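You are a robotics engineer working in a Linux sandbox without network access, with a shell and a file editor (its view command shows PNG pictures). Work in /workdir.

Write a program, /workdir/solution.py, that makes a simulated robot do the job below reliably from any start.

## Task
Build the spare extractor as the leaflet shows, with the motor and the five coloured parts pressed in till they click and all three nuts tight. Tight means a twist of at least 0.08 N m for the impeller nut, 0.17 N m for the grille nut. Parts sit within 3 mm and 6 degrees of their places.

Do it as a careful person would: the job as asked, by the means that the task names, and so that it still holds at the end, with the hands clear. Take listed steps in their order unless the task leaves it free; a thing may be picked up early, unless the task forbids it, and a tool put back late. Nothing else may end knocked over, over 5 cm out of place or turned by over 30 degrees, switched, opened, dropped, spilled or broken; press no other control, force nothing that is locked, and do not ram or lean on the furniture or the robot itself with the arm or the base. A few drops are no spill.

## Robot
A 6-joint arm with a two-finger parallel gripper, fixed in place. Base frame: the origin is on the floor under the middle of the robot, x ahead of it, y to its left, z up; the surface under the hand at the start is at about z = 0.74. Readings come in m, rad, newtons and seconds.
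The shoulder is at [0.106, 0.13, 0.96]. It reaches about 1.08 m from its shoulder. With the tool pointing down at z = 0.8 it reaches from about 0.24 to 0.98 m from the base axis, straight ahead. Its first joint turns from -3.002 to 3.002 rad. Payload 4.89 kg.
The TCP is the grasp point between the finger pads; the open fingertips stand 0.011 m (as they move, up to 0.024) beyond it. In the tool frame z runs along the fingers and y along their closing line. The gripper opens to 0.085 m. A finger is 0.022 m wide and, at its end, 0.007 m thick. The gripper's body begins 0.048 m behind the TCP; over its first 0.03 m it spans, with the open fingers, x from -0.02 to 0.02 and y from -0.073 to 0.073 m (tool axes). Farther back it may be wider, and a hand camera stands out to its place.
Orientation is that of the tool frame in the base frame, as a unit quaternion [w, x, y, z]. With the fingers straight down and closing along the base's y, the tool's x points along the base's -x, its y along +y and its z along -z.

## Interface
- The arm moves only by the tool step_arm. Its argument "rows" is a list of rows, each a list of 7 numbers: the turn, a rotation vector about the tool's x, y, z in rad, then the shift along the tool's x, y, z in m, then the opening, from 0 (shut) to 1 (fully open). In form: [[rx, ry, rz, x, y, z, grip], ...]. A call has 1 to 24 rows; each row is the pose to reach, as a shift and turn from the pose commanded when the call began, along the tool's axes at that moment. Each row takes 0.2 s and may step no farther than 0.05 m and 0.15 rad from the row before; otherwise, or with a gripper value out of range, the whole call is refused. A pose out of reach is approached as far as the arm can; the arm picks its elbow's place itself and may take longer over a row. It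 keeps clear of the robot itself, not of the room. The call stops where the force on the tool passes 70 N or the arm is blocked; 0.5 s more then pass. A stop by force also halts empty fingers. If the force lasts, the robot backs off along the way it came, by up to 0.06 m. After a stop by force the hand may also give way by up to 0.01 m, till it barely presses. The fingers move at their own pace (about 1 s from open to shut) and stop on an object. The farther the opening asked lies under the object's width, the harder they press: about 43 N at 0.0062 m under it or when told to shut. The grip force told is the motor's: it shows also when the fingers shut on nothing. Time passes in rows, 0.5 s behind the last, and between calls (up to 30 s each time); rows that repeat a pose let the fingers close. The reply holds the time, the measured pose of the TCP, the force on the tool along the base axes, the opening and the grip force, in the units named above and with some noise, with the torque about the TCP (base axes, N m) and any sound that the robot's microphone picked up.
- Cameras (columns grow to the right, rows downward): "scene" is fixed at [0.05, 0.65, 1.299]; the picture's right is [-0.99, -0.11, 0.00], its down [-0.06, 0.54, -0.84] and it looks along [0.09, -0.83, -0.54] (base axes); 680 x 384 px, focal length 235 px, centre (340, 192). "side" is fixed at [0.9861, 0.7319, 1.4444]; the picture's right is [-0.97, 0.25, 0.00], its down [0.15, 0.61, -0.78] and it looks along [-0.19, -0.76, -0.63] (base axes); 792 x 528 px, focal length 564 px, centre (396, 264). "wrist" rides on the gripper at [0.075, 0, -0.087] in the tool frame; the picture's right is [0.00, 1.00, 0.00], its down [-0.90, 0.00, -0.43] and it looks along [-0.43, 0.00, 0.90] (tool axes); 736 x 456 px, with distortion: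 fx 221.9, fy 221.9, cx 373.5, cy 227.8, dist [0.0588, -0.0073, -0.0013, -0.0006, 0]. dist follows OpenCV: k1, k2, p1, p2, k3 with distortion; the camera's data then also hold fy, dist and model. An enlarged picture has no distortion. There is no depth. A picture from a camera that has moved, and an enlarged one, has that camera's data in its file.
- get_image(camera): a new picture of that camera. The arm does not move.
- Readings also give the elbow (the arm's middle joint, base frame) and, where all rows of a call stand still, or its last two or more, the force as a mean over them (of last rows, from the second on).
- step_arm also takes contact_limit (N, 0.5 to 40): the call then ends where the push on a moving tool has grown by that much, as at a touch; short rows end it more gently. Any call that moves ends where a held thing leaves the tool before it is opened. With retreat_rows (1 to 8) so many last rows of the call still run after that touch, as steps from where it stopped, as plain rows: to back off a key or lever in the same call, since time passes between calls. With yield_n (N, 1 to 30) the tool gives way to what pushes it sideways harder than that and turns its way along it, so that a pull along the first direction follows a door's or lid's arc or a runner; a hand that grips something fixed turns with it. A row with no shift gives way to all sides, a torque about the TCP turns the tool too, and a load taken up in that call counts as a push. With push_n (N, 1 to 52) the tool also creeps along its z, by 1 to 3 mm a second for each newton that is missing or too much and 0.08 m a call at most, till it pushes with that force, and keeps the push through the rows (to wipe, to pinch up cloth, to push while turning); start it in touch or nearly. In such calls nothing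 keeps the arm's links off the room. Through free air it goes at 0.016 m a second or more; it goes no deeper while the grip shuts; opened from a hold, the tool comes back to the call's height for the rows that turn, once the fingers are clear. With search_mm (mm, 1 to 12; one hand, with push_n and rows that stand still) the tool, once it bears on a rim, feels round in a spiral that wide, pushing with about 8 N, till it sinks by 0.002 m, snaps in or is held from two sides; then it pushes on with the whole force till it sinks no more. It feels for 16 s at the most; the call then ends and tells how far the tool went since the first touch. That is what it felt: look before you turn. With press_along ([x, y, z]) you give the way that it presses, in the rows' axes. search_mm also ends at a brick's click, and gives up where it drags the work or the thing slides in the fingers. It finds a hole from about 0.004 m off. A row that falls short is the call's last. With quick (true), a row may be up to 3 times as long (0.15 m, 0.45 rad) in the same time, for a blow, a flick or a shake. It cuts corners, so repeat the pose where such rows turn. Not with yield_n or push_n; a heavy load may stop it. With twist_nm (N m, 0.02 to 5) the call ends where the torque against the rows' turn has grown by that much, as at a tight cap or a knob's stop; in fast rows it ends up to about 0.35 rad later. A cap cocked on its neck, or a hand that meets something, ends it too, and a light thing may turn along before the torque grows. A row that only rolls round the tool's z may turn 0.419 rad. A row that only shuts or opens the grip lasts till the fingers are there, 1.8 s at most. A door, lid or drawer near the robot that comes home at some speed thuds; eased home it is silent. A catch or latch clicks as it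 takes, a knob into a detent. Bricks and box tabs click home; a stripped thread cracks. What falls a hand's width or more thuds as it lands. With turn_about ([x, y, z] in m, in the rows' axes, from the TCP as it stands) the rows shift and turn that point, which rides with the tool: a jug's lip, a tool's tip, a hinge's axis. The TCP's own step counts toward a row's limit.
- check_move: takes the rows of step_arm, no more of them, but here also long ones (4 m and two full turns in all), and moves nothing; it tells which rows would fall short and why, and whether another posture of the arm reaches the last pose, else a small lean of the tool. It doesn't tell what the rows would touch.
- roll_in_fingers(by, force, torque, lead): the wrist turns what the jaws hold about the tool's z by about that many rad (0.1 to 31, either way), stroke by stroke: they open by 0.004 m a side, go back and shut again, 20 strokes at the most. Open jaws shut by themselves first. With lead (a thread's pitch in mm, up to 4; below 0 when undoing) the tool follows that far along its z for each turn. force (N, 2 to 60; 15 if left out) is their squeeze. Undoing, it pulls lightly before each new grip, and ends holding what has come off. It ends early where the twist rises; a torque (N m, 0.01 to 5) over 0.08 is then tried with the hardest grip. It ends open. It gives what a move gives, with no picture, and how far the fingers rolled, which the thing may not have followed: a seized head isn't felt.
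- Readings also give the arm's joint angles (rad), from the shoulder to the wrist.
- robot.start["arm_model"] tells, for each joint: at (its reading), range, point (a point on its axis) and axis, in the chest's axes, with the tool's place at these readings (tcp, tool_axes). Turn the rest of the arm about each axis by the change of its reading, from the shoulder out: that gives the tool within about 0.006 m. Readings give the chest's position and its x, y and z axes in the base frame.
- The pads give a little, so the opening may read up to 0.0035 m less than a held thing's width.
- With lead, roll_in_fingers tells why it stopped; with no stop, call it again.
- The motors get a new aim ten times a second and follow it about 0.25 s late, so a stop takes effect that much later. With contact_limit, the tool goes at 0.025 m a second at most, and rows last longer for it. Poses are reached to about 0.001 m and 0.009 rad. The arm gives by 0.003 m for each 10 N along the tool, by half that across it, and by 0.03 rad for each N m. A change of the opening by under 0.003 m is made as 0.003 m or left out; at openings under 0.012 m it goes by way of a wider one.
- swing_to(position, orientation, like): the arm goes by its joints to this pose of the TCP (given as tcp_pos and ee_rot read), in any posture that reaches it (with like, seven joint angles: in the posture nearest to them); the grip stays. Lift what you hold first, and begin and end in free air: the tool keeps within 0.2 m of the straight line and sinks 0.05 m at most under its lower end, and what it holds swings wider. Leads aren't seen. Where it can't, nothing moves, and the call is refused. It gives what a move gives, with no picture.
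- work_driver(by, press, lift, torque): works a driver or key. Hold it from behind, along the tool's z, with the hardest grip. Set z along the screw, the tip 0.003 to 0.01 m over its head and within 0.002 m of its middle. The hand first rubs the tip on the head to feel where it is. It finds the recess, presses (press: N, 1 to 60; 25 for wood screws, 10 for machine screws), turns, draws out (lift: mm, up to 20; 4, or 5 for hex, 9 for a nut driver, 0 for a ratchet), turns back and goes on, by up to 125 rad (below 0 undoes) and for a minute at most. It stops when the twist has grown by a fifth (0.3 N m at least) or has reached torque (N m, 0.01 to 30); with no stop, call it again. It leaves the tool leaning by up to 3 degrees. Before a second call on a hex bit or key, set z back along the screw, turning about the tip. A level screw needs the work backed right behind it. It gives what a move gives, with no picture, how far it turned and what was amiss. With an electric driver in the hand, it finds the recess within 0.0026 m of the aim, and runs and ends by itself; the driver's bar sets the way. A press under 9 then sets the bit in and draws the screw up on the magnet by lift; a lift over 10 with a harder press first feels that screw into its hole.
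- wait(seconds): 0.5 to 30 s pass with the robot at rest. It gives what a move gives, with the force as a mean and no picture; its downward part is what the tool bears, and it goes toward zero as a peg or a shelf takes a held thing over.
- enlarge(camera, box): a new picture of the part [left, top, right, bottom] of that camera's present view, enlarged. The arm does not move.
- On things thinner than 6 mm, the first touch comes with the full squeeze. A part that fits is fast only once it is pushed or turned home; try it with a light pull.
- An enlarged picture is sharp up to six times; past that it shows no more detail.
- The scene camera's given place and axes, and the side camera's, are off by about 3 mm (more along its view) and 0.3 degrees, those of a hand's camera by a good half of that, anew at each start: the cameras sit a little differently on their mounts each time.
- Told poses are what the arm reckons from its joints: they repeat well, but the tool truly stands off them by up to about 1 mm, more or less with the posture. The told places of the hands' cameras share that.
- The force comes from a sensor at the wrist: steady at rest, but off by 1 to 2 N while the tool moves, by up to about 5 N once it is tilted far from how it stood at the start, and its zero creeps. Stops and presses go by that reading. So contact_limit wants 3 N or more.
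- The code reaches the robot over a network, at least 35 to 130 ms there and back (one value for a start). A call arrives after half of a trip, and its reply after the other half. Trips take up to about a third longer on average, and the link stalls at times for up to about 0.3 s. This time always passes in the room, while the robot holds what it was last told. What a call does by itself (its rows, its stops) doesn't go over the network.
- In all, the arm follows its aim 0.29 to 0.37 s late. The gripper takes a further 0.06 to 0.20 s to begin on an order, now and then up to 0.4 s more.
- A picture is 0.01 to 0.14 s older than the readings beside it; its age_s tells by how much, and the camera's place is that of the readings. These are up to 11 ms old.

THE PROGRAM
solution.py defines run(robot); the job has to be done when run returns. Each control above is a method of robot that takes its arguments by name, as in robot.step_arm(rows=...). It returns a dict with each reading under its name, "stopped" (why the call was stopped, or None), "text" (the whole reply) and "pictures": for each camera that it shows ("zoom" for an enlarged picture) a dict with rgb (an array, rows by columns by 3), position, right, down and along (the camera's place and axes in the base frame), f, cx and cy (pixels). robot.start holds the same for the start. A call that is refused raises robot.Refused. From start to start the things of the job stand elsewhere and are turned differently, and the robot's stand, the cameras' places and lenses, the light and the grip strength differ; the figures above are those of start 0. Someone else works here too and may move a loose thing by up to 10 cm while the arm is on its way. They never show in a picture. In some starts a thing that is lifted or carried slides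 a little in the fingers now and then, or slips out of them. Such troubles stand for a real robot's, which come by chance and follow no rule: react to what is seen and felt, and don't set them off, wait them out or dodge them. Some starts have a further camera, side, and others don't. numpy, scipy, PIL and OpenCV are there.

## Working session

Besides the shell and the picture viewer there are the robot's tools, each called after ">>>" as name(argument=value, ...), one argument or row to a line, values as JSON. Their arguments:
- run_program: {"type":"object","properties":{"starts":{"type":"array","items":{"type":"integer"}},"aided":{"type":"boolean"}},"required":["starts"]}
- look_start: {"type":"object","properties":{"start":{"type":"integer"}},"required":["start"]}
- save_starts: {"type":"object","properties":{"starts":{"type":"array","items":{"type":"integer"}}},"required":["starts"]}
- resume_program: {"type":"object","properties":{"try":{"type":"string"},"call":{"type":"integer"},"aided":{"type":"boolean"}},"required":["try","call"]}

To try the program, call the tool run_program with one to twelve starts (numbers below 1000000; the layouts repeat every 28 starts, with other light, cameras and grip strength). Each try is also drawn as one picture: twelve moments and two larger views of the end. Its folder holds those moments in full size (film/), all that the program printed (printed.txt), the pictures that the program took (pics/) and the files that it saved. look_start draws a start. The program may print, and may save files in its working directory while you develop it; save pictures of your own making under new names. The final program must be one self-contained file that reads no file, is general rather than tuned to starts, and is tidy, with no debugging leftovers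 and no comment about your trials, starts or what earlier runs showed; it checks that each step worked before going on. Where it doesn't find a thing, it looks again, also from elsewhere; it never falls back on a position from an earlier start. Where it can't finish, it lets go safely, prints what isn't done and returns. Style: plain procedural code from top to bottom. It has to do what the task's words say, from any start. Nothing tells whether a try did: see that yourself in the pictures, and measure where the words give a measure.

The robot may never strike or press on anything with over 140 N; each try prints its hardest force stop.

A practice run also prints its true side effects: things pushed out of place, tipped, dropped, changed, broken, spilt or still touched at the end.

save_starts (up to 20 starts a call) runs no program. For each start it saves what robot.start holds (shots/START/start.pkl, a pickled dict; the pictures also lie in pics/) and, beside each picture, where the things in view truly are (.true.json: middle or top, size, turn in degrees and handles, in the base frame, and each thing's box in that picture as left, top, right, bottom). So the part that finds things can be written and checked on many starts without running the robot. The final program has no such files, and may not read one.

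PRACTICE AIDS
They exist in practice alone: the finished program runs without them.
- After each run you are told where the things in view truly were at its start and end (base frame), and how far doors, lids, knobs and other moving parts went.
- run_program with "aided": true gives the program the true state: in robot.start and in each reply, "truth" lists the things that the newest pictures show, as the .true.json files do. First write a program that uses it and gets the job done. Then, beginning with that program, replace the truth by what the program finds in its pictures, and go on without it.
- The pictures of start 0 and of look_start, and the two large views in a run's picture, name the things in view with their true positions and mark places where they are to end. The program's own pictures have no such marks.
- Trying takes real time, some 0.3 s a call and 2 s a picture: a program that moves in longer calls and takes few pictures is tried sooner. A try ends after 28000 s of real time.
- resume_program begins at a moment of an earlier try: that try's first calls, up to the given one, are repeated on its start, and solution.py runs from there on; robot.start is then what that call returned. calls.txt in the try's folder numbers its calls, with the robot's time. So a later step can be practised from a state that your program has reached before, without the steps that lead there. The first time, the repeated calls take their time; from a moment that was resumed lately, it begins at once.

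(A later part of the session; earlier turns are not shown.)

```bash
cd /workdir; cat src/c_space.py src/d_housing.py
```

```text
# ---------------------------------------------------------------- free space

def pack(owners):
    """Arrays for distance queries from (pose, solids) pairs."""
    frames = np.array([invert(pose @ shift(row[:3])) for pose, rows in owners for row in rows]).reshape(-1, 4, 4)
    sizes = np.array([row[3:] for _, rows in owners for row in rows], float).reshape(-1, 5)
    return frames, sizes


def obstacles(*ignored):
    """Everything known to stand on the bench."""
    return pack(S.fixtures + [(part.pose, part.solids) for part in S.parts
                              if part.pose is not None and part is not S.held and not any(part is p for p in ignored)])


def distances(points, solids):
    """Signed distance from each point to the nearest solid."""
    frames, sizes = solids
    if not len(frames):
        return np.full(len(points), 1000.0)
    x, y, z = (frames[:, :3, :3] @ points.T + frames[:, :3, 3:]).transpose(1, 0, 2)
    half_x, half_y, half_z, radius, bore = sizes.T[:, :, None]
    dx, dy, dz = abs(x) - half_x, abs(y) - half_y, abs(z) - half_z
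    flat = np.sqrt(np.maximum(dx, 0) ** 2 + np.maximum(dy, 0) ** 2) + np.minimum(np.maximum(dx, dy), 0) - radius
    flat = np.maximum(flat, np.where(bore > 0, bore, -1000) - np.sqrt(x * x + y * y))
    outside = np.sqrt(np.maximum(flat, 0) ** 2 + np.maximum(dz, 0) ** 2)
    return (outside + np.minimum(np.maximum(flat, dz), 0)).min(0)


def inside(polygon, points):
    """How far points lie inside a convex polygon, seen from above."""
    sides = unit(np.roll(polygon, -1, 0) - polygon)
    inward = sides[:, ::-1] * [-1, 1]
    return (points[..., :2] @ inward.T - np.sum(polygon * inward, 1)).min(-1)


def clearances(joints, width, solids, load=None):
    """Least gap of the robot, and of a load given in the tool frame, to the solids and walls, and to the bench."""
    points, radii, tool = robot_spheres(joints, width)
    if load is not None:
        points, radii = np.vstack([points, apply(tool, load)]), np.r_[radii, np.zeros(len(load))]
    gap = np.min(distances(points, solids) - radii)
    if S.room is not None:
        gap = min(gap, np.min(inside(S.room, points) - radii))
    return gap, np.min(points[:, 2] - radii) - S.bench


def room_at(tool, width, solids, load=None, floor=1.2):
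    """Least gap at a tool pose; negative if it is out of reach or too near the bench."""
    joints = joints_for(tool)
    if joints is None:
        return -1.0
    gap, height = clearances(joints, width, solids, load)
    return gap if height >= floor else -1.0


def unscreened(eye, points, solids, margin=0.0):
    """Which points have no solid between them and the eye."""
    sight = unit(eye - points)
    steps = np.r_[2:14:3.0, 15:110:7.0]
    steps = steps[steps < np.linalg.norm(eye - points[0]) - 20]
    probes = points[:, None] + steps[:, None] * sight[:, None]
    return distances(probes.reshape(-1, 3), solids).reshape(len(points), -1).min(1) > margin


def in_sight(pic, points, solids):
    """Which points neither the hand nor a solid hides in this picture."""
    eye, hand = pic.pose[:3, 3], hand_spheres(pic.width)
    hand = hand[hand[:, 2] > -80]
    centres, sight = apply(pic.tool, hand[:, :3]) - eye, unit(points - eye)
    along = sight @ centres.T
    miss = np.sqrt(np.maximum(np.sum(centres ** 2, 1) - along ** 2, 0))
    nearer = along < np.linalg.norm(points - eye, axis=1)[:, None] - 2
    return ~np.any(nearer & (miss < 1.2 * hand[:, 3] + 0.3), 1) & unscreened(eye, points, solids)


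# ---------------------------------------------------------------- moving

def note(reply):
    if "tcp_pos" in reply:
        w, x, y, z = reply["ee_rot"]
        S.tool = frame(*Rotation.from_quat([x, y, z, w]).as_matrix().T, np.array(reply["tcp_pos"]) * 1000)
        S.joints = np.delete(reply["joint angles"], 2)
        S.width, S.force = reply["gripper_width"] * 1000, np.array(reply["ft_force"])
        S.clicked |= any(word in reply["text"].partition("heard")[2] for word in ("snap", "click"))
    return reply


def send(path, **options):
    """Moves the tool through these poses; returns why it was stopped, if it was."""
    for first in range(0, len(path), 24):
        steps = [invert(S.tool) @ pose for pose in path[first:first + 24]]
        rows = [[float(v) for v in (*rotation_of(step), *step[:3, 3] / 1000, S.opening / OPEN)] for step in steps]
        stopped = note(S.robot.step_arm(rows=rows, **options))["stopped"]
        if stopped:
            return stopped
    return None


def straight(goal, stride=38.0):
    distance, angle = gap_between(S.tool, goal)
    count = max(1, math.ceil(max(distance / stride, angle / 0.12)))
    rotation, offset = rotation_of(goal @ invert(S.tool)), goal[:3, 3] - S.tool[:3, 3]
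    return [shift(offset * i / count) @ turn_about(S.tool[:3, 3], rotation * i / count) @ S.tool
            for i in range(1, count + 1)]


def follow(path, **options):
    """Moves through free air and comes to rest."""
    stopped = send(path + path[-1:] * 2, **options)
    if stopped:
        raise Trouble(f"the arm was stopped: {stopped}")


def settle(goal):
    """Takes out what the arm has missed its goal by."""
    for _ in range(4):
        distance, angle = gap_between(S.tool, goal)
        if distance < 0.25 and angle < 0.005:
            break
        follow(straight(goal))


def set_opening(width):
    S.opening = float(np.clip(width, 0, OPEN))
    return send([S.tool])


def joint_path(start, end, stride, angle):
    """Joint angles on the way between two postures, so close that the tool steps no farther than given."""
    coarse = [arm_frames(joints)[-1] for joints in np.linspace(start, end, 7)]
    count = max(max(d / stride, a / angle) for d, a in map(gap_between, coarse, coarse[1:]))
    return list(np.linspace(start, end, math.ceil(6.3 * count + 1e-6) + 1)[1:])


def raised(tool, height):
    """Joint angles of this pose lifted to a height, and drawn towards the robot as far as that needs."""
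    inward = unit((S.base - tool[:3, 3]) * [1, 1, 0])
    for back in range(0, 400, 15):
        joints = joints_for(shift(Z * max(0, height - tool[2, 3]) + inward * back) @ tool)
        if joints is not None:
            return joints
    return None


def route_is_clear(route, width, solids, load):
    """Whether a route keeps its distance from everything, or at least grows it away from its ends."""
    ends = [(arm_frames(joints)[-1][:3, 3], min(clearances(joints, width, solids, load))) for joints in (route[0], route[-1])]
    for start, end in zip(route, route[1:]):
        for joints in joint_path(start, end, 12, 0.1):
            place = arm_frames(joints)[-1][:3, 3]
            needed = min([14.0] + [gap - 0.7 + 0.1 * np.linalg.norm(place - point) for point, gap in ends])
            if min(clearances(joints, width, solids, load)) < needed:
                return False
    return True


def travel(goal, width=None):
    """Goes to a pose by the lowest clear route; an empty hand takes the given opening on the way."""
    solids, load = obstacles(), None if S.held is None else apply(S.held.in_hand, S.held.skin)
    lowest, target = min(S.tool[2, 3], goal[2, 3]), joints_for(goal)
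    if target is None:
        raise Trouble("a pose is out of reach")
    widths = {round(S.width), round(S.width if width is None else width)}
    for rise in (0, 20, 40, 60, 85, 115, 150, 200, 270, 350):
        lifts = [raised(pose, lowest + rise) for pose in (S.tool, goal) if pose[2, 3] < lowest + rise]
        if any(joints is None for joints in lifts):
            continue
        route = [S.joints, *lifts, target]
        if all(route_is_clear(route, w, solids, load) for w in widths):
            S.opening = S.opening if width is None else width
            path = [arm_frames(joints)[-1] for start, end in zip(route, route[1:])
                    for joints in joint_path(start, end, 36, 0.115)]
            return follow(path or [goal])
    raise Trouble("no clear way was found")


def pointing_down(azimuth):
    """Tool axes with the fingers straight down and the camera on the side of this azimuth."""
    side = heading(azimuth)
    return frame(side, np.cross(-Z, side), -Z, np.zeros(3))


def view_pose(target, distance, directions=(-Z,), spins=range(-165, 166, 30), slack=90.0):
    """The best free pose whose camera sees a point, as nearly as possible along one of the directions."""
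    out = unit((target - S.base) * [1, 1, 0])
    options = []
    for spin, lean, aside, farther in itertools.product(spins, (0, 12, 25, 38, 50), (0, 15, 30), (0, 40, 90)):
        tool = turn(np.cross(out, Z) * lean * DEG) @ pointing_down(math.atan2(-out[1], -out[0]) + spin * DEG)
        sight = tool[:3, :3] @ [-math.sin(aside * DEG), 0, math.cos(aside * DEG)]
        tool[:3, 3] = target - sight * (distance + farther) - tool[:3, :3] @ S.mount[:3, 3]
        joints = joints_for(tool)
        off = min(math.acos(np.clip(sight @ direction, -1, 1)) for direction in directions) / DEG
        if joints is not None and off <= slack:
            effort = 3 * abs(joints - S.joints).sum()
            options.append((off + 0.2 * lean - 0.2 * aside + 0.3 * farther + effort, tool))
    solids, fixed = obstacles(), pack(S.fixtures)
    around = target + np.vstack([circle(10, 5, 4), 5 * Z])
    needed = min(5, unscreened(target + 300 * Z, around, fixed).sum())
    for _, tool in sorted(options, key=lambda option: option[0]):
        if (unscreened((tool @ S.mount)[:3, 3], around, fixed).sum() >= needed
                and room_at(tool, OPEN, solids, floor=35) >= 20):
            return tool
    return None


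def go_and_view(target, distance, **options):
    pose = view_pose(target, distance, **options)
    if pose is not None:
        travel(pose, OPEN)
    return pose is not None


def touch_down(goal, force=4, stride=1.0):
    """Creeps towards a pose; returns whether something was met on the way."""
    path = straight(goal, stride)
    stopped = send(path, contact_limit=force)
    if stopped and "as much as was asked" not in stopped:
        raise Trouble(f"the arm was stopped: {stopped}")
    return bool(stopped)


# ---------------------------------------------------------------- the housing

def loop(points):
    """Points of a closed curve with the directions along it."""
    return points, unit(np.roll(points, -1, 0) - np.roll(points, 1, 0))


def rectangle(half_x, half_y, z, count, x=0.0, y=0.0, inset=3.0):
    """Points on the sides of a rectangle, anticlockwise from above, with the directions along them."""
    points, tangents = [], []
    for quarter in range(4):
        out, along = heading(quarter * math.pi / 2), heading((quarter + 1) * math.pi / 2)
        depth, length = (half_x, half_y) if quarter % 2 == 0 else (half_y, half_x)
        points.append([x, y, z] + out * depth + np.outer(np.linspace(inset - length, length - inset, count), along))
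        tangents.append(np.tile(along, (count, 1)))
    return np.vstack(points), np.vstack(tangents)


def housing_outline(pic, pose):
    """Where the dark sockets and the bench meet the white plate in this picture; dark lies on the left."""
    eye = apply(invert(pose), pic.pose[:3, 3])
    curves = []
    for x, y, half_x, half_y, wall in SOCKETS:
        for grow, sense, inset in ((wall, 1, 2.5), (0, -1, 5.0)):
            if half_y is None:
                points, tangents = loop(circle(half_x + grow, 0, 20, x, y))
            else:
                points, tangents = rectangle(half_x + grow, half_y + grow, 0, 7, x, y, inset)
            turned_away = np.sum(np.cross(sense * tangents, Z) * (eye - points), 1) < 0
            curves.append((points + np.outer(turned_away, Z * SOCKET_HEIGHT), sense * tangents))
    points, tangents = rectangle(PLATE_HALF, PLATE_HALF, 0, 18)
    return tuple(np.vstack(v) for v in zip(*curves, (points, -tangents)))


def housing_solids():
    rows = [solid(-PLATE_HEIGHT, -3.5, 22, 104, x=side * 82) for side in (-1, 1)]
    rows += [solid(0, 47, 5, x=side * STUD_X) for side in (-1, 1)]
    rows += [solid(-6, 0, PLATE_HALF, PLATE_HALF, bore=47), solid(-45, 0, 51, bore=47),
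             solid(0, 7, 55.5, bore=52.5), solid(-42, -13, 47)]
    return rows + [solid(0, SOCKET_HEIGHT, a + wall, b and b + wall, x, y) for x, y, a, b, wall in SOCKETS]


def band_pass(image):
    """Keeps detail of the sockets' size, at half the resolution."""
    return (cv2.GaussianBlur(image, (0, 0), 1.7) - cv2.GaussianBlur(image, (0, 0), 7))[::2, ::2].copy()


def housing_template(yaw, step):
    """Lightness of the housing on the bench, seen from above."""
    line = np.arange(-150, 151, step)
    x, y = np.meshgrid(line, line)
    x, y = x * math.cos(yaw) + y * math.sin(yaw), y * math.cos(yaw) - x * math.sin(yaw)
    image = np.zeros(x.shape, np.float32)
    image[(abs(x) < PLATE_HALF) & (abs(y) < PLATE_HALF)] = 0.55
    image[np.hypot(x, y) < 47] = 0.05
    for cx, cy, a, b, wall in SOCKETS:
        image[(abs(x - cx) < a + wall) & (abs(y - cy) < (b or a) + wall)] = -0.4
    return band_pass(image)[8:-8, 8:-8]


def housing_guesses(pics, step=3.0):
    """The likeliest poses of the housing in these pictures, best first."""
    yaws = np.arange(0, 360, 7.5) * DEG
    templates = [housing_template(yaw, step) for yaw in yaws]
    guesses = []
    for pic in pics:
        points, pixels, rgb = plan_view(pic, shift([*S.base[:2], S.bench + PLATE_HEIGHT]), 1110, step)
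        image = band_pass(lightness(rgb))
        scores = np.array([cv2.matchTemplate(image, template, cv2.TM_CCOEFF_NORMED) for template in templates])
        edge, size = len(templates[0]) // 2, scores.shape[1]
        points, pixels = (v[::2, ::2][edge:edge + size, edge:edge + size] for v in (points, pixels))
        radius = np.linalg.norm((points - S.base)[..., :2], axis=-1)
        best = np.where(in_picture(pic, pixels, 10) & (radius > 300) & (radius < 1000), scores.max(0), -1)
        for _ in range(3):
            at = np.unravel_index(best.argmax(), best.shape)
            guesses.append((best[at], shift(points[at]) @ turn(Z * yaws[scores[:, at[0], at[1]].argmax()])))
            best[np.linalg.norm(points - points[at], axis=-1) < 150] = -1
    distinct = []
    for score, pose in sorted(guesses, key=lambda guess: -guess[0]):
        if all(gap_between(pose, other)[0] > 100 for other in distinct):
            distinct.append(pose)
    return distinct


def fit_housing(pics, pose, reaches, spread=(20, 20, 2, 0, 0, 0.1), calibrate=False):
    return fit_outline(pics, housing_outline, "dark", pose, spread, reaches, pack([]), calibrate=calibrate)


def find_housing():
    """Finds the housing roughly; returns the overview that showed it."""
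    pics = [picture_from(data, name == "wrist") for name, data in S.robot.start["pictures"].items()]
    tried = []
    travel(arm_frames(raised(S.tool, S.bench + 400))[-1], OPEN)
    for _ in range(5):
        guesses = [pose for pose in housing_guesses(pics) if all(gap_between(pose, old)[0] > 100 for old in tried)]
        tried += guesses[:1]
        out = (tried[-1][:3, 3] - S.base) * [1, 1, 0]
        go_and_view(S.base * [1, 1, 0] + unit(out) * min(600, np.linalg.norm(out)) + Z * S.bench, 500)
        pic = wide_picture()
        guess = housing_guesses([pic])[0]
        fits = [fit_housing([pic], guess @ turn(Z * angle), (10, 5, 3)) for angle in (0, math.pi)]
        best = max(fits, key=lambda fit: fit.support)
        if best.support > 0.45 and best.share > 0.4:
            S.housing = best.pose
            return pic
        pics = [pic, picture_from(note(S.robot.get_image(camera="scene"))["pictures"]["scene"], False)]
    raise Trouble("the housing was not found")


def feel_plate():
    """The height of the plate's top, felt with the fingertips between the sockets."""
    solids, yaw = obstacles(), rotation_of(S.housing)[2]
    for place, spin in itertools.product(((31, -72, 0), (-30, -76, 0), (10, 76, 0)), (math.pi, 0)):
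        tool = shift(apply(S.housing, place) + Z * fingertip(0)) @ pointing_down(yaw + spin)
        if min(room_at(shift(Z * lift) @ tool, 0, solids) for lift in (6, 40)) > 3:
            travel(shift(Z * 40) @ tool, 0)
            follow(straight(shift(Z * 7) @ tool))
            felt = touch_down(shift(Z * -7) @ tool)
            height = S.tool[2, 3] - fingertip(0)
            follow(straight(shift(Z * 40) @ tool))
            if felt and abs(height - S.housing[2, 3]) < 5:
                return height
    raise Trouble("the plate could not be felt")


def measure_housing():
    """Fits the housing, and the hand camera's mount with it, to pictures from all round and a touch."""
    middle = S.housing[:3, 3]
    out = unit((middle - S.base) * [1, 1, 0])
    side = np.cross(Z, out)
    pics = []
    for spin, distance, direction in ((-160, 250, -Z + 0.2 * out), (-85, 170, -Z), (0, 190, -Z + 0.9 * out),
                                      (0, 165, -Z), (70, 190, -Z + 0.3 * out - 0.6 * side), (160, 170, -Z)):
        if go_and_view(middle, distance, directions=[unit(direction)], spins=(spin - 8, spin, spin + 8)):
            pics.append(close_picture(middle, 105))
    S.housing = fit_housing(pics, S.housing, (6, 4, 2)).pose
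    S.housing[2, 3] = feel_plate()
    fit = fit_housing(pics, S.housing, (4, 2.5, 1.5, 1), (20, 20, 0, 0, 0, 0.1), calibrate=True)
    if len(pics) < 3 or fit.support < 0.5:
        raise Trouble("the housing could not be measured")
    S.housing, S.bench = fit.pose, fit.pose[2, 3] - PLATE_HEIGHT
```

```bash
cd /workdir; cat src/e_bench.py src/f_parts.py src/x_collect.py src/debug.py
```

```text
# ---------------------------------------------------------------- the bench and the leaflet

def flat_view(pic, centre, height, half, step):
    """A picture laid flat at a height over the bench; seen tells where neither the hand nor the housing is."""
    origin = shift([centre[0], centre[1], S.bench + height] - S.housing[:3, 3]) @ S.housing
    points, pixels, rgb = plan_view(pic, origin, half, step)
    free = np.ones(pic.rgb.shape[:2], np.uint8)
    hand = hand_spheres(pic.width)
    centres = apply(pic.tool, hand[:, :3])
    for pixel, depth, radius in zip(project(pic, centres), apply(invert(pic.pose), centres)[:, 2], hand[:, 3]):
        if depth > 25:
            cv2.circle(free, pixel.astype(int).tolist(), int((1.35 * radius + 1) * pic.focal[0] / depth), 0, -1)
    eye = pic.pose[:3, 3]
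    steep = unit(eye - points)[..., 2] > 0.42
    seen = (in_picture(pic, pixels, 2) & (sample(free, pixels) > 0) & steep).astype(np.uint8)
    view = SimpleNamespace(points=points, rgb=rgb, seen=seen, origin=origin, half=half, step=step, eye=eye)
    cover(view, S.housing, housing_solids(), 4)
    return view


def cover(view, pose, solids, margin):
    """Marks what these solids hide in a flat view as not seen."""
    eye = apply(invert(view.origin), view.eye)
    for x, y, z, half_x, half_y, half_z, radius, _ in solids:
        rim = circle(radius, 0, 16) if radius else grid((-half_x, half_x), (-half_y, half_y), [0])
        corners = apply(invert(view.origin) @ pose, np.vstack([rim + [x, y, z + dz] for dz in (-half_z, half_z)]))
        cast = eye + (corners - eye) * eye[2] / np.maximum(eye[2] - corners[:, 2:], 0.1 * eye[2])
        polygon = cv2.convexHull(np.round((cast[:, :2] + view.half) / view.step).astype(np.int32))
        cv2.fillConvexPoly(view.seen, polygon, 0)
        cv2.polylines(view.seen, [polygon], True, 0, max(1, round(2 * margin / view.step)))


def like_bench(rgb):
    return np.linalg.norm(chroma(rgb) - S.bench_chroma, axis=-1) < 0.085


def map_bench(pics):
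    """Finds the bench's colour and outline, and from it the room that the hand may use."""
    views = [flat_view(pic, S.housing[:3, 3], 0, 900, 4) for pic in pics]
    local = apply(invert(S.housing), views[0].points)
    around = (abs(local[..., 0]) < 260) & (local[..., 1] > -190) & (local[..., 1] < 110)
    S.bench_chroma = np.median(np.vstack([chroma(view.rgb[around & (view.seen > 0)]) for view in views]), 0)
    votes = sum(view.seen * (2.0 * like_bench(view.rgb) - 1) for view in views)
    top = cv2.morphologyEx((votes > 0).astype(np.uint8), cv2.MORPH_OPEN, np.ones((7, 7)))
    labels = cv2.connectedComponents(top | around.astype(np.uint8))[1]
    on_top = local[(labels == labels[around][0]) & (top > 0)]
    low, high = on_top.min(0), on_top.max(0)
    S.top = apply(S.housing, grid((low[0], high[0]), (low[1], high[1]), [0])[[0, 2, 3, 1]])[:, :2]
    outline = np.vstack([S.top, S.top - 300 * S.housing[:2, 1], circle(330, 0, 12, *S.base[:2])[:, :2]])
    S.room = cv2.convexHull(outline.astype(np.float32))[:, 0].astype(float)
    return local, np.clip(votes, -1, 1).astype(np.float32), views[0].step


def find_leaflet(local, votes, step):
    """Finds the leaflet's lower edge, with bench before it and paper behind; returns it as an obstacle."""
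    x, y = np.meshgrid(*[np.arange(-280, 281, step)] * 2)
    behind = (abs(local[..., 0]) < 300) & (local[..., 1] > 100) & (local[..., 1] < 450)
    best = (0.0, None)
    for yaw in np.arange(-40, 41, 2) * DEG:
        u, v = x * math.cos(yaw) + y * math.sin(yaw), y * math.cos(yaw) - x * math.sin(yaw)
        template = (1.0 * ((abs(u) < 240) & (v < 0) & (v > -25)) - ((abs(u) < 210) & (v > 0) & (v < 40))
                    + ((abs(u) > 220) & (abs(u) < 260) & (v > 0) & (v < 25)))
        score = np.where(behind, cv2.filter2D(votes, -1, (template / abs(template).sum()).astype(np.float32)), 0)
        at = np.unravel_index(score.argmax(), score.shape)
        if score[at] > best[0]:
            best = (score[at], S.housing @ shift(local[at]) @ turn(Z * yaw))
    if best[0] < 0.5:
        return None
    return [(best[1] @ turn(-X * 31 * DEG), [solid(0, 325, 225, 22, y=16)]), (best[1], [solid(0, 150, 225, 55, y=150)])]


def on_bench(x, y):
    return apply(S.housing, [x, y, -PLATE_HEIGHT])


def survey_room():
    """Finds the housing, the bench and the leaflet."""
    pics = [find_housing()]
    leaflet = [(S.housing, [solid(-PLATE_HEIGHT, 215, 500, 200, y=320)])]
    S.fixtures = [(S.housing, housing_solids())] + leaflet
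    for places in (((300, 0), (-350, 0)), ((0, 60), (-150, 90), (150, 90))):
        pics += [wide_picture() for x, y in places if go_and_view(on_bench(x, y), 420)]
        found = find_leaflet(*map_bench(pics))
        if found:
            leaflet = found
            break
    S.fixtures = [(S.housing, housing_solids())] + leaflet
    measure_housing()
    S.fixtures = [(S.housing, housing_solids())] + leaflet


# ---------------------------------------------------------------- the parts

def lathe(*profile):
    return np.vstack([circle(radius, z, 48) for radius, z in profile])


def block(half_x, half_y, height, edge):
    """Corners of a box with rounded edges."""
    corners = grid((edge - half_x, half_x - edge), (edge - half_y, half_y - edge), (edge, height - edge))
    return (corners[:, None] + edge * unit(grid(*[(-1, 0, 1)] * 3))).reshape(-1, 3)


def skin_of(solids, inset=0.0):
    """Points on the surface of these solids, or a little under it."""
    points = []
    for x, y, z, half_x, half_y, half_z, radius, bore in solids:
        levels = np.linspace(z - half_z + inset, z + half_z - inset, int(half_z / 6) + 2)
        if radius:
            points += [circle(max(radius - inset, (radius + bore) / 2), level, 8 + int(radius / 2), x, y) for level in levels]
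        else:
            lines = [np.linspace(inset - half, half - inset, min(int(half / 7) + 2, 14)) for half in (half_x, half_y)]
            face = grid(lines[0], lines[1], levels)
            rim = (abs(face[:, 0]) > half_x - inset - 0.1) | (abs(face[:, 1]) > half_y - inset - 0.1)
            points.append(face[rim] + [x, y, 0])
    return np.vstack(points)


def new_part(name, look, hulls, solids, handles, seats, entry, **more):
    """A part, with its origin in the middle of its foot and z upwards as it is built in.

    look names its colour; hulls are convex pieces of its outline; rims are circles (radius, z, x) on its upper
    faces and bands circles (radius, z) round its side; core are points that must show its colour, around patch.
    A handle is (point, closing axis or None across a round body, width, how far the fingertips reach below the point).
    seats are where its foot may end, in the housing's frame; entry is how far above the seat it meets the rim.
    rests are the other ways in which it can lie on the bench; ends says what tells its top from its foot.
    """
    skin = skin_of(solids)
    part = SimpleNamespace(name=name, look=look, hulls=hulls, solids=solids, handles=handles, seats=seats, entry=entry,
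                           skin=skin, core=skin_of(solids, 2.0), middle=Z * skin[:, 2].max() / 2, rims=[], bands=[],
                           rests=[], round=True, ends=None, clicks=False, torque=None,
                           pose=None, found=False, evidence=0.0, grain=np.inf, seat=None, in_hand=None)
    part.radius, part.patch = np.linalg.norm(skin - part.middle, axis=1).max(), part.middle
    vars(part).update(more)
    return part


def box_part(name, look, socket):
    x, y, half_x, half_y = *socket[:2], socket[2] - 0.6, socket[3] - 0.6
    handles = [(Z * z, axis, 2 * half, 7) for axis, half in ((Y, half_y), (X, half_x)) for z in (7, 13.5, 20, 23)]
    return new_part(name, look, [block(half_x, half_y, 27, 1.0)], [solid(0, 27, half_x, half_y)],
                    handles + [(13.5 * Z, Z, 27, 7)], [(x, y, 0)], SOCKET_HEIGHT,
                    rests=[X, Y], round=False, ends="label", clicks=True)


def can_part(name, look, socket):
    r = socket[2] - 0.6
    handles = [(Z * z, None, 2 * r, 7) for z in (7, 13.5, 20, 23)] + [(13.5 * Z, Z, 27, 7)]
    return new_part(name, look, [lathe((r - 1.5, 0), (r, 1.5), (r, 25), (r - 2, 27))], [solid(0, 27, r)],
                    handles, [(*socket[:2], 0)], SOCKET_HEIGHT, rests=[X], ends="chamfer", clicks=True)


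def nut_part(name, look, r, height, seats, entry, torque):
    """A knurled nut; a metal one mirrors the bench in its side, so that only its face shows."""
    sides = dict(patch=Z * height) if look == "metal" else dict(rests=[X])
    hulls = [] if look == "metal" else [lathe((r - 0.3, 0.5), (r - 0.3, height - 0.7))]
    return new_part(name, look, hulls, [solid(0, height, r)], [(Z * 8, None, 2 * r, 5.5)], seats, entry, torque=torque,
                    rims=[(r - 1, height, 0), (3, height, 0)], core=circle(r - 4.5, height - 1, 12), **sides)


def parts_in_order():
    """The loose parts, in the leaflet's order."""
    motor = new_part("motor", "metal", [lathe((18, 0), (20, 2), (20, 43), (19, 44)), lathe((2.8, 46), (2.8, 71), (2.2, 80))],
                     [solid(0, 44, 20), solid(44, 80, 3)],
                     [(Z * z, None, 40, 9) for z in (12, 22, 28, 38)] + [(Z * 58, None, 6, 7)],
                     [(0, 0, -39)], 26, bands=[(20, 12), (20, 32)], patch=22 * Z, rests=[X], clicks=True)
    ring = new_part("inlet ring", "grey", [lathe((51.7, 0), (51.7, 28))], [solid(0, 28, 52, bore=49)],
                    [(50.5 * heading(a) + 22 * Z, heading(a), 4.5, 8) for a in np.arange(0, 360, 30) * DEG],
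                    [(0, 0, 0)], 7, rims=[(51.5, 28, 0), (48.3, 28, 0)])
    impeller = new_part("impeller", "teal", [], [solid(0, 24.5, 18), solid(1, 12.5, 43)],
                        [(Z * 21, None, 36, 6)], [(0, 0, 7)], 34, rims=[(17.7, 24.5, 0), (3.3, 24.5, 0)],
                        core=circle(12, 24, 12))
    grille = new_part("grille", "white", [block(95, 95, 32, 0.5)], [solid(0, 32, 95, 95), solid(32, 53, 24)],
                      [(Z * 44, None, 48, 9)], [(0, 0, 0)], 18, round=False,
                      rims=[(3.5, 32, -STUD_X), (3.5, 32, STUD_X)])
    studs = [(-STUD_X, 0, 32), (STUD_X, 0, 32)]
    return [box_part("terminal block", "orange", SOCKETS[0]), box_part("humidity sensor", "green", SOCKETS[1]),
            box_part("timer", "blue", SOCKETS[2]), can_part("pilot lamp", "red", SOCKETS[3]),
            can_part("capacitor", "yellow", SOCKETS[4]), motor, ring, impeller,
            nut_part("impeller nut", "black", 13, 13, [(0, 0, 32)], 9, 0.13), grille,
            nut_part("first grille nut", "metal", 12, 14, studs, 15, 0.24),
            nut_part("second grille nut", "metal", 12, 14, studs, 15, 0.24)]


def resting(part, rotation, place):
    """The pose of a part that rests on the bench, turned so, with its middle over this place."""
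    pose = rotation.copy()
    pose[:3, 3] = 0
    lowest = min(apply(pose, np.vstack([*part.hulls, part.skin]))[:, 2])
    middle = apply(pose, part.middle)
    pose[:3, 3] = [place[0] - middle[0], place[1] - middle[1], S.bench - lowest]
    return pose


def middle_of(part):
    return apply(part.pose, part.middle)


def end_for_end(part, pose):
    return pose @ turn_about(part.middle, X * math.pi)


def begin(robot):
    S.robot, S.hands, S.lens, S.clicked, S.held, S.room, S.fixtures = robot, {}, np.eye(4), False, None, None, []
    S.base = (np.array(robot.start["chest position"]) + robot.start["arm_model"]["point"][0]) * 1000
    S.bench, S.opening, S.parts = 740.0, OPEN, parts_in_order()
    note(robot.start)
    S.camera = picture_from(robot.start["pictures"]["wrist"])
    S.mount = invert(S.tool) @ S.camera.told


def run(robot):
    begin(robot)
    survey_room()
    TRACE('housing', S.housing[:3,3], rotation_of(S.housing)/DEG, 'lens', S.lens[:3,3], rotation_of(S.lens)*1000)
    if not search(S.parts): print('missing', [p.name for p in S.parts if not p.found])
    SAVE('survey')
    for part in S.parts:
        try: inspect(part)
        except Trouble as t: print(t)
        TRACE('inspected', part.name, round(part.evidence,1))
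    SAVE('inspected')


# ================= development layer =================
import pickle, traceback, copy as _copy, time as _time
np.set_printoptions(precision=2, suppress=True, linewidth=200)
_TN=['terminal block','humidity sensor','timer module','pilot lamp','motor capacitor','fan motor','inlet ring','fan impeller','impeller nut','fan grille','grille nut','grille nut']
_lines, _crops, _states = [], [], {}
def _truth_error(part, pose):
    i = [p is part for p in S.parts].index(True); c = apply(pose, part.middle)
    T = [np.array(t['centre']) * 1000 - c for t in (getattr(S.robot, 'truth', None) or []) if t['name'] == _TN[i]]
    return min(T, key=np.linalg.norm) if T else None
def _crop(pic, part, pose, text, size=200):
    pts, _ = part_outline(part, pic, pose); px = project(pic, apply(pose, pts)); c = project(pic, apply(pose, part.middle))
    h = max(14, 1.5 * part.radius / grain_of(pic, pose[:3, 3])); k = size / (2 * h)
    M = np.array([[k, 0, size / 2 - k * c[0]], [0, k, size / 2 - k * c[1]]]); im = cv2.warpAffine(pic.rgb, M, (size, size))[..., ::-1].clip(0, 255).astype(np.uint8).copy()
    for p in (px @ M[:, :2].T + M[:, 2])[::2]: cv2.circle(im, (int(round(p[0])), int(round(p[1]))), 1, (255, 0, 255), -1)
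    cv2.putText(im, text, (2, 12), 0, .4, (0, 255, 255), 1); return im
def TRACE(kind, *a):
    n = len(S.robot.log) - 1
    if len(a) > 3 and hasattr(a[3], 'support'):
        name, part, pic, fit = a[:4]
        _crops.append((n, kind, name, _crop(pic, part, fit.pose, f'{n} {kind[:5]} {name[:9]} {fit.support:.2f}')))
        a = (name, f"q {getattr(fit,'quality',0):.2f} sup {fit.support:.2f} like {getattr(fit,'likeness',0):.2f} out {getattr(fit,'outside',0):.2f} seen {getattr(fit,'seen',0):.2f} up {fit.pose[2,2]:.2f} grain {grain_of(pic,fit.pose[:3,3]):.2f} err", _truth_error(part, fit.pose), *a[4:])
    _lines.append(f'{n} {kind} ' + ' '.join(f'{v:.2f}' if isinstance(v, float) else str(v) for v in a))
def SAVE(name):
    _states[name] = (len(S.robot.log) - 1, pickle.dumps({k: v for k, v in vars(S).items() if k not in ('robot', 'camera', 'hands')}))
class _Rec:
    def __init__(self, robot):
        self._r = robot; self.start = robot.start; self.Refused = robot.Refused; self.log = [('start', {}, self._strip(robot.start))]; self.truth = robot.start.get('truth')
    def _strip(self, r):
        r = dict(r)
        if r.get('pictures'): r['pictures'] = {k: {a: b for a, b in c.items() if a != 'rgb'} for k, c in r['pictures'].items()}
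        return r
    def __getattr__(self, name):
        def call(**kw):
            r = getattr(self._r, name)(**kw); self.log.append((name, kw, self._strip(r))); self.last = r
            if r.get('pictures') and 'truth' in r: self.truth = r['truth']
            if r.get('stopped') and 'as was asked' not in r['stopped']: TRACE('STOPPED', r['stopped'])
            if 'heard' in r.get('text', ''): TRACE('HEARD', r['text'].partition('heard')[2].split('\n')[0])
            return r
        return call
_run = run
def run(robot):
    rec = _Rec(robot); t = _time.process_time()
    try:
        _run(rec)
    except Exception:
        print(traceback.format_exc()[-700:])
    print('calls', len(rec.log), 'pictures', sum(bool(l[2].get('pictures')) for l in rec.log), 'robot time', max(l[2].get('time_s',0) for l in rec.log), 'cpu', round(_time.process_time() - t))
    if type(robot).__name__ != 'Replay':
        pickle.dump(rec.log, open('log.pkl', 'wb')); pickle.dump(_states, open('states.pkl', 'wb')); open('trace.txt', 'w').write('\n'.join(_lines) + '\n')
        pickle.dump([(n, k, m, cv2.imencode('.jpg', im)[1]) for n, k, m, im in _crops], open('crops.pkl', 'wb'))
```

```bash
cd /workdir; cat src/g_see.py dev/rp.py dev/crops.py dev/truth.py
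```

```text
# ---------------------------------------------------------------- seeing the parts

def ramp(value, zero, one):
    return np.clip((value - zero) / (one - zero), 0, 1)


def resembles(pic, rgb, look):
    """How much these colours of a picture look like a part's, from 0 to 1."""
    tint = chroma(rgb) - S.bench_chroma
    strength = np.linalg.norm(tint, axis=-1)
    if look in TINTS:
        wanted = np.array(TINTS[look])
        return ramp(strength / np.linalg.norm(wanted), 0.4, 0.6) * ramp(unit(tint) @ unit(wanted), 0.95, 0.978)
    coarse = pic.rgb[::8, ::8]
    bench = coarse[like_bench(coarse)]
    light = lightness(rgb) - np.median(lightness(bench if len(bench) > 20 else coarse))
    pale = ramp(strength, 0.45, 0.35)
    plain = pale * ramp(tint @ [0.72, -0.69], 0.04, 0.09)
    return {"white": plain * ramp(light, 0.0, 0.2),
            "grey": plain * ramp(light, 0.55, 0.35),
            "black": plain * ramp(light, -0.1, -0.35),
            "metal": np.maximum(plain, pale * ramp(abs(light), 0.4, 0.7))}[look]


def silhouette(pic, pose, hull, spacing):
    """Points along the outline of a convex body, anticlockwise as seen, with the directions along it."""
    local = apply(invert(pic.pose) @ pose, hull)
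    flat = local[:, :2] / np.maximum(local[:, 2:], 1)
    corners = hull[cv2.convexHull(flat.astype(np.float32), clockwise=True, returnPoints=False)[:, 0]]
    sides = np.roll(corners, -1, 0) - corners
    sight = unit(corners - apply(invert(pose), pic.pose[:3, 3]))
    ends = np.cumsum(np.linalg.norm(np.cross(sides, sight), axis=1))
    along = np.arange(spacing / 2, ends[-1], spacing)
    index = np.searchsorted(ends, along)
    rest = (ends[index] - along) / np.diff(ends, prepend=0)[index]
    return corners[index] + (1 - rest[:, None]) * sides[index], unit(sides[index])


def part_outline(part, pic, pose):
    """The edges of a part that face the camera."""
    eye = apply(invert(pose), pic.pose[:3, 3])
    spacing = max(part.radius / 22, 0.8 * np.linalg.norm(eye) / pic.focal[0])
    curves = [silhouette(pic, pose, hull, spacing) for hull in part.hulls]
    for radius, z, x in part.rims:
        points, tangents = loop(circle(radius, z, int(np.clip(6 * radius / spacing, 16, 60)), x))
        curves.append((points, tangents) if eye[2] > z else (points[:0], tangents[:0]))
    for radius, z in part.bands:
        points, tangents = loop(circle(radius, z, 60))
        facing = np.sum(unit(points * [1, 1, 0]) * unit(eye - points), 1) > 0.3
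        curves.append((points[facing], tangents[facing]))
    points, tangents = (np.vstack(v) for v in zip(*curves))
    if len(part.solids) > 1 and len(points):
        clear = unscreened(eye, points, pack([(np.eye(4), part.solids)]), -1.0)
        points, tangents = points[clear], tangents[clear]
    return points, tangents


def likeness(part, pic, points, screens):
    """How much these points have a part's colour in a picture, and what share of them is in sight."""
    pixels = project(pic, points)
    seen = in_picture(pic, pixels, 2) & in_sight(pic, points, screens)
    if not seen.any():
        return 0.0, 0.0
    return resembles(pic, sample(pic.rgb, pixels[None, seen])[0], part.look).mean(), seen.mean()


def surroundings(part, pic, pose):
    """Points of the bench that show just outside a part."""
    eye = pic.pose[:3, 3]
    points, tangents = silhouette(pic, pose, part.skin, part.radius / 6)
    sight = unit(apply(pose, points) - eye)
    outward = unit(np.cross(sight, tangents @ pose[:3, :3].T))
    sight = apply(pose, points) + outward * (2 + 1.5 * grain_of(pic, pose[:3, 3])) - eye
    return eye + sight * (S.bench - eye[2]) / np.minimum(sight[:, 2:], -1)


def grain_of(pic, point):
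    """The size of a pixel at this point."""
    return np.linalg.norm(point - pic.pose[:3, 3]) / pic.focal[0]


def fit_part(part, pic, pose, reaches, screens, spread=(10, 10, 0, 0, 0, 0.4), axes=None):
    tint = TINTS.get(part.look) if part.hulls else None
    fit = fit_outline([pic], lambda p, at: part_outline(part, p, at), tint, pose, spread, reaches, screens, axes)
    fit.likeness, fit.seen = likeness(part, pic, apply(fit.pose, part.core), screens)
    fit.outside = likeness(part, pic, surroundings(part, pic, fit.pose), screens)[0]
    fit.quality = fit.support * fit.likeness * (1 - 0.7 * fit.outside)
    return fit


def best_fit(part, pic, place, screens):
    """The way of resting that fits a picture best, for a part whose middle shows in front of this place."""
    eye, scale = pic.pose[:3, 3], float(np.clip(part.radius / 6, 3, 10)) if part.hulls else 3.5
    yaws = np.arange(0, 360 if part.bands else 180, 22.5 if part.round else 15) * DEG
    ways = [(np.eye(4), yaws[:1] if part.round else yaws)] + [(turn(axis * math.pi / 2), yaws) for axis in part.rests]
    best = []
    for rest, angles in ways:
        fits = []
        for yaw in angles:
            pose = resting(part, turn(Z * yaw) @ rest, place)
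            patch = apply(pose, part.patch)
            pose = shift(eye + (place - eye) * (patch[2] - eye[2]) / (place[2] - eye[2]) - patch) @ pose
            fits.append(fit_part(part, pic, pose, (2 * scale, scale), screens))
        best += sorted(fits, key=lambda fit: -fit.quality)[:4]
    fits = [fit_part(part, pic, fit.pose, (scale, 2, 1), screens) for fit in best]
    return max(fits, key=lambda fit: fit.quality * min(1, fit.seen + 0.5))


def candidates(part, pic, view):
    """Places in a flat view where a patch of the part's colour and size lies, best first."""
    outer = part.radius + 4
    line = np.arange(-(outer + 10) // view.step, (outer + 10) // view.step + 1) * view.step
    radius = np.hypot(*np.meshgrid(line - line.mean(), line - line.mean()))
    _, _, _, half_x, half_y, _, body, bore = max(part.solids, key=lambda row: row[3] + row[6])
    inner = (radius < (body or min(half_x, half_y)) + 1) & (radius >= bore - 3)
    around = (radius > outer) & (radius < outer + 10) | (radius < bore - 18)
    seen = view.seen.astype(np.float32)
    match = resembles(pic, view.rgb, part.look).astype(np.float32) * seen
    means = []
    for kernel in (inner, around):
        kernel = (kernel / kernel.sum()).astype(np.float32)
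        share = cv2.filter2D(seen, -1, kernel)
        means.append(cv2.filter2D(match, -1, kernel) / np.maximum(share, 0.6))
    score = means[0] - 0.7 * means[1]
    places = []
    while len(places) < 3 and score.max() > 0.25:
        places.append(view.points[np.unravel_index(score.argmax(), score.shape)])
        score[np.linalg.norm(view.points - places[-1], axis=-1) < 1.5 * outer] = 0
    return places


def found_solids(*ignored):
    return obstacles(*ignored, *(part for part in S.parts if not part.found))


def accept(part, pic, fit):
    """Takes a fit as the part's pose; what is known of its ends is kept if it has hardly moved."""
    pose = fit.pose
    if part.ends and part.pose is not None:
        pose = max((pose, end_for_end(part, pose)), key=lambda option: option[:3, 2] @ part.pose[:3, 2])
        if pose[:3, 2] @ part.pose[:3, 2] < 0.9 or np.linalg.norm(apply(pose, part.middle) - middle_of(part)) > 8:
            part.evidence = 0.0
    part.pose, part.found, part.grain = pose, True, grain_of(pic, pose[:3, 3])


def lettering(part, pic, pose, screens):
    """1 if a box shows its white lettering on top, -1 if that end is plain, 0 if it can't be seen well."""
    half_x, half_y = part.solids[0][3:5]
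    points = apply(pose, grid(np.arange(3 - half_x, half_x - 2.9, 0.4), np.arange(3 - half_y, half_y - 2.9, 0.4), [27]))
    pixels = project(pic, points)
    seen = in_picture(pic, pixels) & in_sight(pic, points, screens)
    if seen.mean() < 0.5 or unit(pic.pose[:3, 3] - points[0]) @ pose[:3, 2] < 0.4:
        return 0
    tint = (chroma(sample(pic.rgb, pixels[None, seen])[0]) - S.bench_chroma - [0.12, -0.12]) @ unit(np.array(TINTS[part.look]))
    palest = np.percentile(tint, 3) / np.median(tint)
    TRACE("letter", part.name, round(palest, 2), round(seen.mean(), 2))
    return 1 if palest < 0.55 else -1 if palest > 0.7 and seen.mean() > 0.8 else 0


def weigh_ends(part, pic):
    """Adds what a close picture tells about which end is the top, and turns the pose over if need be."""
    screens, poses = found_solids(part), (part.pose, end_for_end(part, part.pose))
    if part.ends == "label":
        part.evidence += 1.5 * (lettering(part, pic, poses[0], screens) - lettering(part, pic, poses[1], screens))
    elif part.ends == "chamfer":
        as_is, turned = (fit_part(part, pic, pose, (1, 0.6), screens).misfit for pose in poses)
        TRACE("chamfer", part.name, round(as_is), round(turned), round(pic.pose[:3, 2] @ part.pose[:3, 2], 2))
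        part.evidence += np.clip((turned - as_is) / 25, -1.5, 1.5)
    if part.evidence < 0:
        part.pose, part.evidence = poses[1], -part.evidence
    part.evidence = min(part.evidence, 1.4)


def identify(part, place):
    """Takes an enlarged picture of a place and takes what lies there for this part, if it is that."""
    pic = close_picture(place, 1.4 * part.radius + 8)
    screens = found_solids(part)
    fit = best_fit(part, pic, place, screens)
    rivals = [other for other in S.parts if part.torque and other.torque and other.look != part.look]
    bar = max([0.4] + [best_fit(other, pic, place, screens).quality for other in rivals[:1]])
    TRACE("identify", part.name, part, pic, fit, bar)
    part.found = fit.quality > bar and fit.seen > 0.4
    if part.found:
        accept(part, pic, fit)
        weigh_ends(part, pic)
    return part.found


def take_stock():
    """Checks the loose parts that the hand camera shows now, and looks for those that are missing."""
    pic = wide_picture()
    loose = [part for part in S.parts if part.seat is None and part is not S.held]
    for part in loose:
        if part.found and grain_of(pic, middle_of(part)) < 1.6:
            fit = fit_part(part, pic, part.pose, (4, 2), found_solids(part))
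            if fit.seen > 0.7 and (fit.quality < 0.3 or np.linalg.norm(apply(fit.pose, part.middle) - middle_of(part)) > 4):
                identify(part, apply(fit.pose, part.patch)) if fit.likeness > 0.5 else setattr(part, "found", False)
    missing = sorted((part for part in loose if not part.found), key=lambda part: (part.look not in TINTS, -part.radius))
    if not missing:
        return
    eye = pic.pose[:3, 3]
    view = flat_view(pic, eye, 12, 2 * round(eye[2] - S.bench), 2)
    view.seen &= inside(S.top, view.points) > 5
    for pose, solids in S.fixtures + [(part.pose, part.solids) for part in S.parts if part.found]:
        cover(view, pose, solids, 2)
    for part in missing:
        screens = found_solids()
        fits = [best_fit(part, pic, place, screens) for place in candidates(part, pic, view) if grain_of(pic, place) < 2.2]
        for fit in sorted(fits, key=lambda fit: -fit.quality * fit.seen)[:2]:
            if fit.quality > 0.35 and fit.seen > 0.4 and identify(part, apply(fit.pose, part.patch)):
                cover(view, part.pose, part.solids, 2)
                break


def search(wanted):
    """Looks over the bench, from above and then from the side, till these parts are found."""
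    views = [(middle_of(part), 260, -Z) for part in wanted if part.pose is not None]
    views += [(on_bench(x, y), 290, -Z) for x, y in ((-330, -60), (-40, -150), (300, -60))]
    for x, y in ((0, 130), (130, 0), (0, -120), (-130, 0)):
        views.append((on_bench(x, y), 190, unit(S.housing[:3, :3] @ [-x, -y, -700])))
    views += [(on_bench(x, y), 290, -Z) for x, y in ((400, 130), (520, -100), (-520, -100), (-380, 150))]
    for x, y in ((0, -70), (40, 85), (-40, 85), (0, -20)):
        views.append((on_bench(x, y), 230, unit(S.housing[:3, :3] @ [-x, -2 * y, -1.5 * abs(y)])))
    for target, distance, direction in views:
        if all(part.found for part in wanted):
            break
        if go_and_view(target, distance, directions=[direction]):
            take_stock()
    return all(part.found for part in wanted)


def inspect(part):
    """Measures from nearby where a part lies, and which of its ends is the top."""
    for _ in range(4):
        if not part.found and not search([part]):
            raise Trouble(f"the {part.name} was not found")
        place = apply(part.pose, part.patch)
        go_and_view(place, 135 + part.radius)
        take_stock()
        near = part.found and np.linalg.norm(apply(part.pose, part.patch) - place) < 30
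        if near and identify(part, apply(part.pose, part.patch)):
            break
    else:
        raise Trouble(f"the {part.name} could not be measured")
    axis = part.pose[:3, 2]
    if abs(axis[2]) > 0.7:
        views = [[unit(heading(a + b) - 0.8 * Z) for b in (0, 2.1, 4.2)] for a in (0, 1)]
    elif part.ends == "label":
        views = [[unit(axis - Z), unit(-axis - Z)], [unit(axis - 0.8 * Z)], [unit(-axis - 0.8 * Z)]]
    else:
        views = [[unit(side * np.cross(axis, Z) - 1.5 * Z)] for side in (1, -1)]
    for directions in views:
        if part.ends and part.evidence < 1 and go_and_view(middle_of(part), 150, directions=directions, slack=22):
            identify(part, middle_of(part))
import pickle,cv2,glob,numpy as np,os,sys
SRC='a_base b_pictures c_space d_housing e_bench f_parts g_see h_plan i_do j_run'.split()
def load(g,skip=()):
    g.setdefault('TRACE',lambda *a:None)
    for f in SRC:
        p=f'/workdir/src/{f}.py'
        if os.path.exists(p) and f not in skip: exec(compile(open(p).read(),p,'exec'),g)
def log(run):
    L=pickle.load(open(f'/workdir/runs/{run}/log.pkl','rb'))
    F=sorted(glob.glob(f'/workdir/runs/{run}/pics/*.png'),key=lambda f:int(os.path.basename(f).split('_')[0]))
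    by={}
    for f in F:
        n,k=os.path.basename(f)[:-4].split('_'); by.setdefault(k,[]).append(f)
    for name,kw,r in L:
        for k,c in (r.get('pictures') or {}).items(): c['file']=by[k].pop(0)
    return L
def rgb(c):
    return dict(c,rgb=cv2.imread(c['file'])[...,::-1].copy())
def pictures(g,run):
    """all hand pictures of a run, as the program's picture objects"""
    S=g['S']; L=log(run); out=[]
    for i,(name,kw,r) in enumerate(L):
        g['note'](r)
        for k,c in (r.get('pictures') or {}).items():
            if k in('wrist','zoom'):
                p=g['picture_from'](rgb(c)); p.kind=k; p.call=i; p.truth=r.get('truth'); p.file=c['file']; out.append(p)
    return out
def init(g,run=None):
    S=g['S']; S.base=np.array([60,0,960.]); S.hands={}; S.lens=np.eye(4); S.bench=740.; S.clicked=False; S.held=None; S.room=None; S.parts=[]; S.fixtures=[]; S.opening=85.
    if run: S.housing,S.lens=pickle.load(open(f'/workdir/runs/{run}/housing.pkl','rb')); S.bench=S.housing[2,3]-59.0
class Replay:
    replay=True
    class Refused(Exception): pass
    def __init__(s,run): s.L=log(run); s.i=0; s.start=s._r(s.L[0][2])
    def _r(s,r):
        r=dict(r)
        if r.get('pictures'): r['pictures']={k:rgb(c) for k,c in r['pictures'].items()}
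        return r
    def __getattr__(s,name):
        def call(**kw):
            s.i+=1
            if s.i>=len(s.L) or s.L[s.i][0]!=name: raise SystemExit(f'replay diverges at {s.i}: {name}')
            return s._r(s.L[s.i][2])
        return call
def crop(g,pic,part,pose,size=240,text=''):
    pts,_=g['part_outline'](part,pic,pose); px=g['project'](pic,g['apply'](pose,pts)); c=g['project'](pic,g['apply'](pose,part.middle))
    h=max(14,1.7*part.radius/g['grain_of'](pic,pose[:3,3])); k=size/(2*h)
    M=np.array([[k,0,size/2-k*c[0]],[0,k,size/2-k*c[1]]]); im=cv2.warpAffine(pic.rgb,M,(size,size))[...,::-1].clip(0,255).astype(np.uint8).copy()
    for p in px@M[:,:2].T+M[:,2]: cv2.circle(im,(int(round(p[0])),int(round(p[1]))),1,(255,0,255),-1)
    cv2.putText(im,text,(2,12),0,.42,(0,255,255),1); return im
def sheet(ims,cols,out='/workdir/dev/a.png'):
    ims=list(ims); ims+=[ims[0]*0]*(-len(ims)%cols)
    cv2.imwrite(out,np.vstack([np.hstack(ims[i:i+cols]) for i in range(0,len(ims),cols)]))
def state(g,run,name):
    n,b=pickle.load(open(f'/workdir/runs/{run}/states.pkl','rb'))[name]; init(g); vars(g['S']).update(pickle.loads(b)); return n
def pic_at(g,run,call,L=None):
    L=L or log(run); S=g['S']
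    for name,kw,r in L[:call+1]: g['note'](r)
    k,c=list(L[call][2]['pictures'].items())[0]; p=g['picture_from'](rgb(c)); p.truth=L[call][2].get('truth'); p.call=call; return p
import sys,pickle,cv2,re; sys.path.insert(0,'/workdir/dev'); from rp import sheet
pat=re.compile(sys.argv[1]); ims=[]
for run in sys.argv[2:]:
    for n,k,m,j in pickle.load(open(f'/workdir/runs/{run}/crops.pkl','rb')):
        if pat.search(f'{n} {k} {m}'): ims.append(cv2.imdecode(j,1))
print(len(ims)); sheet(ims[:54],9)
import json,glob,numpy as np
def things(s):
    T={}
    for f in glob.glob(f'/workdir/shots/{s}/pics/*.true.json'):
        for t in json.load(open(f))['things']: T[(t['name'],tuple(t['centre']))]=t
    return list(T.values())
```

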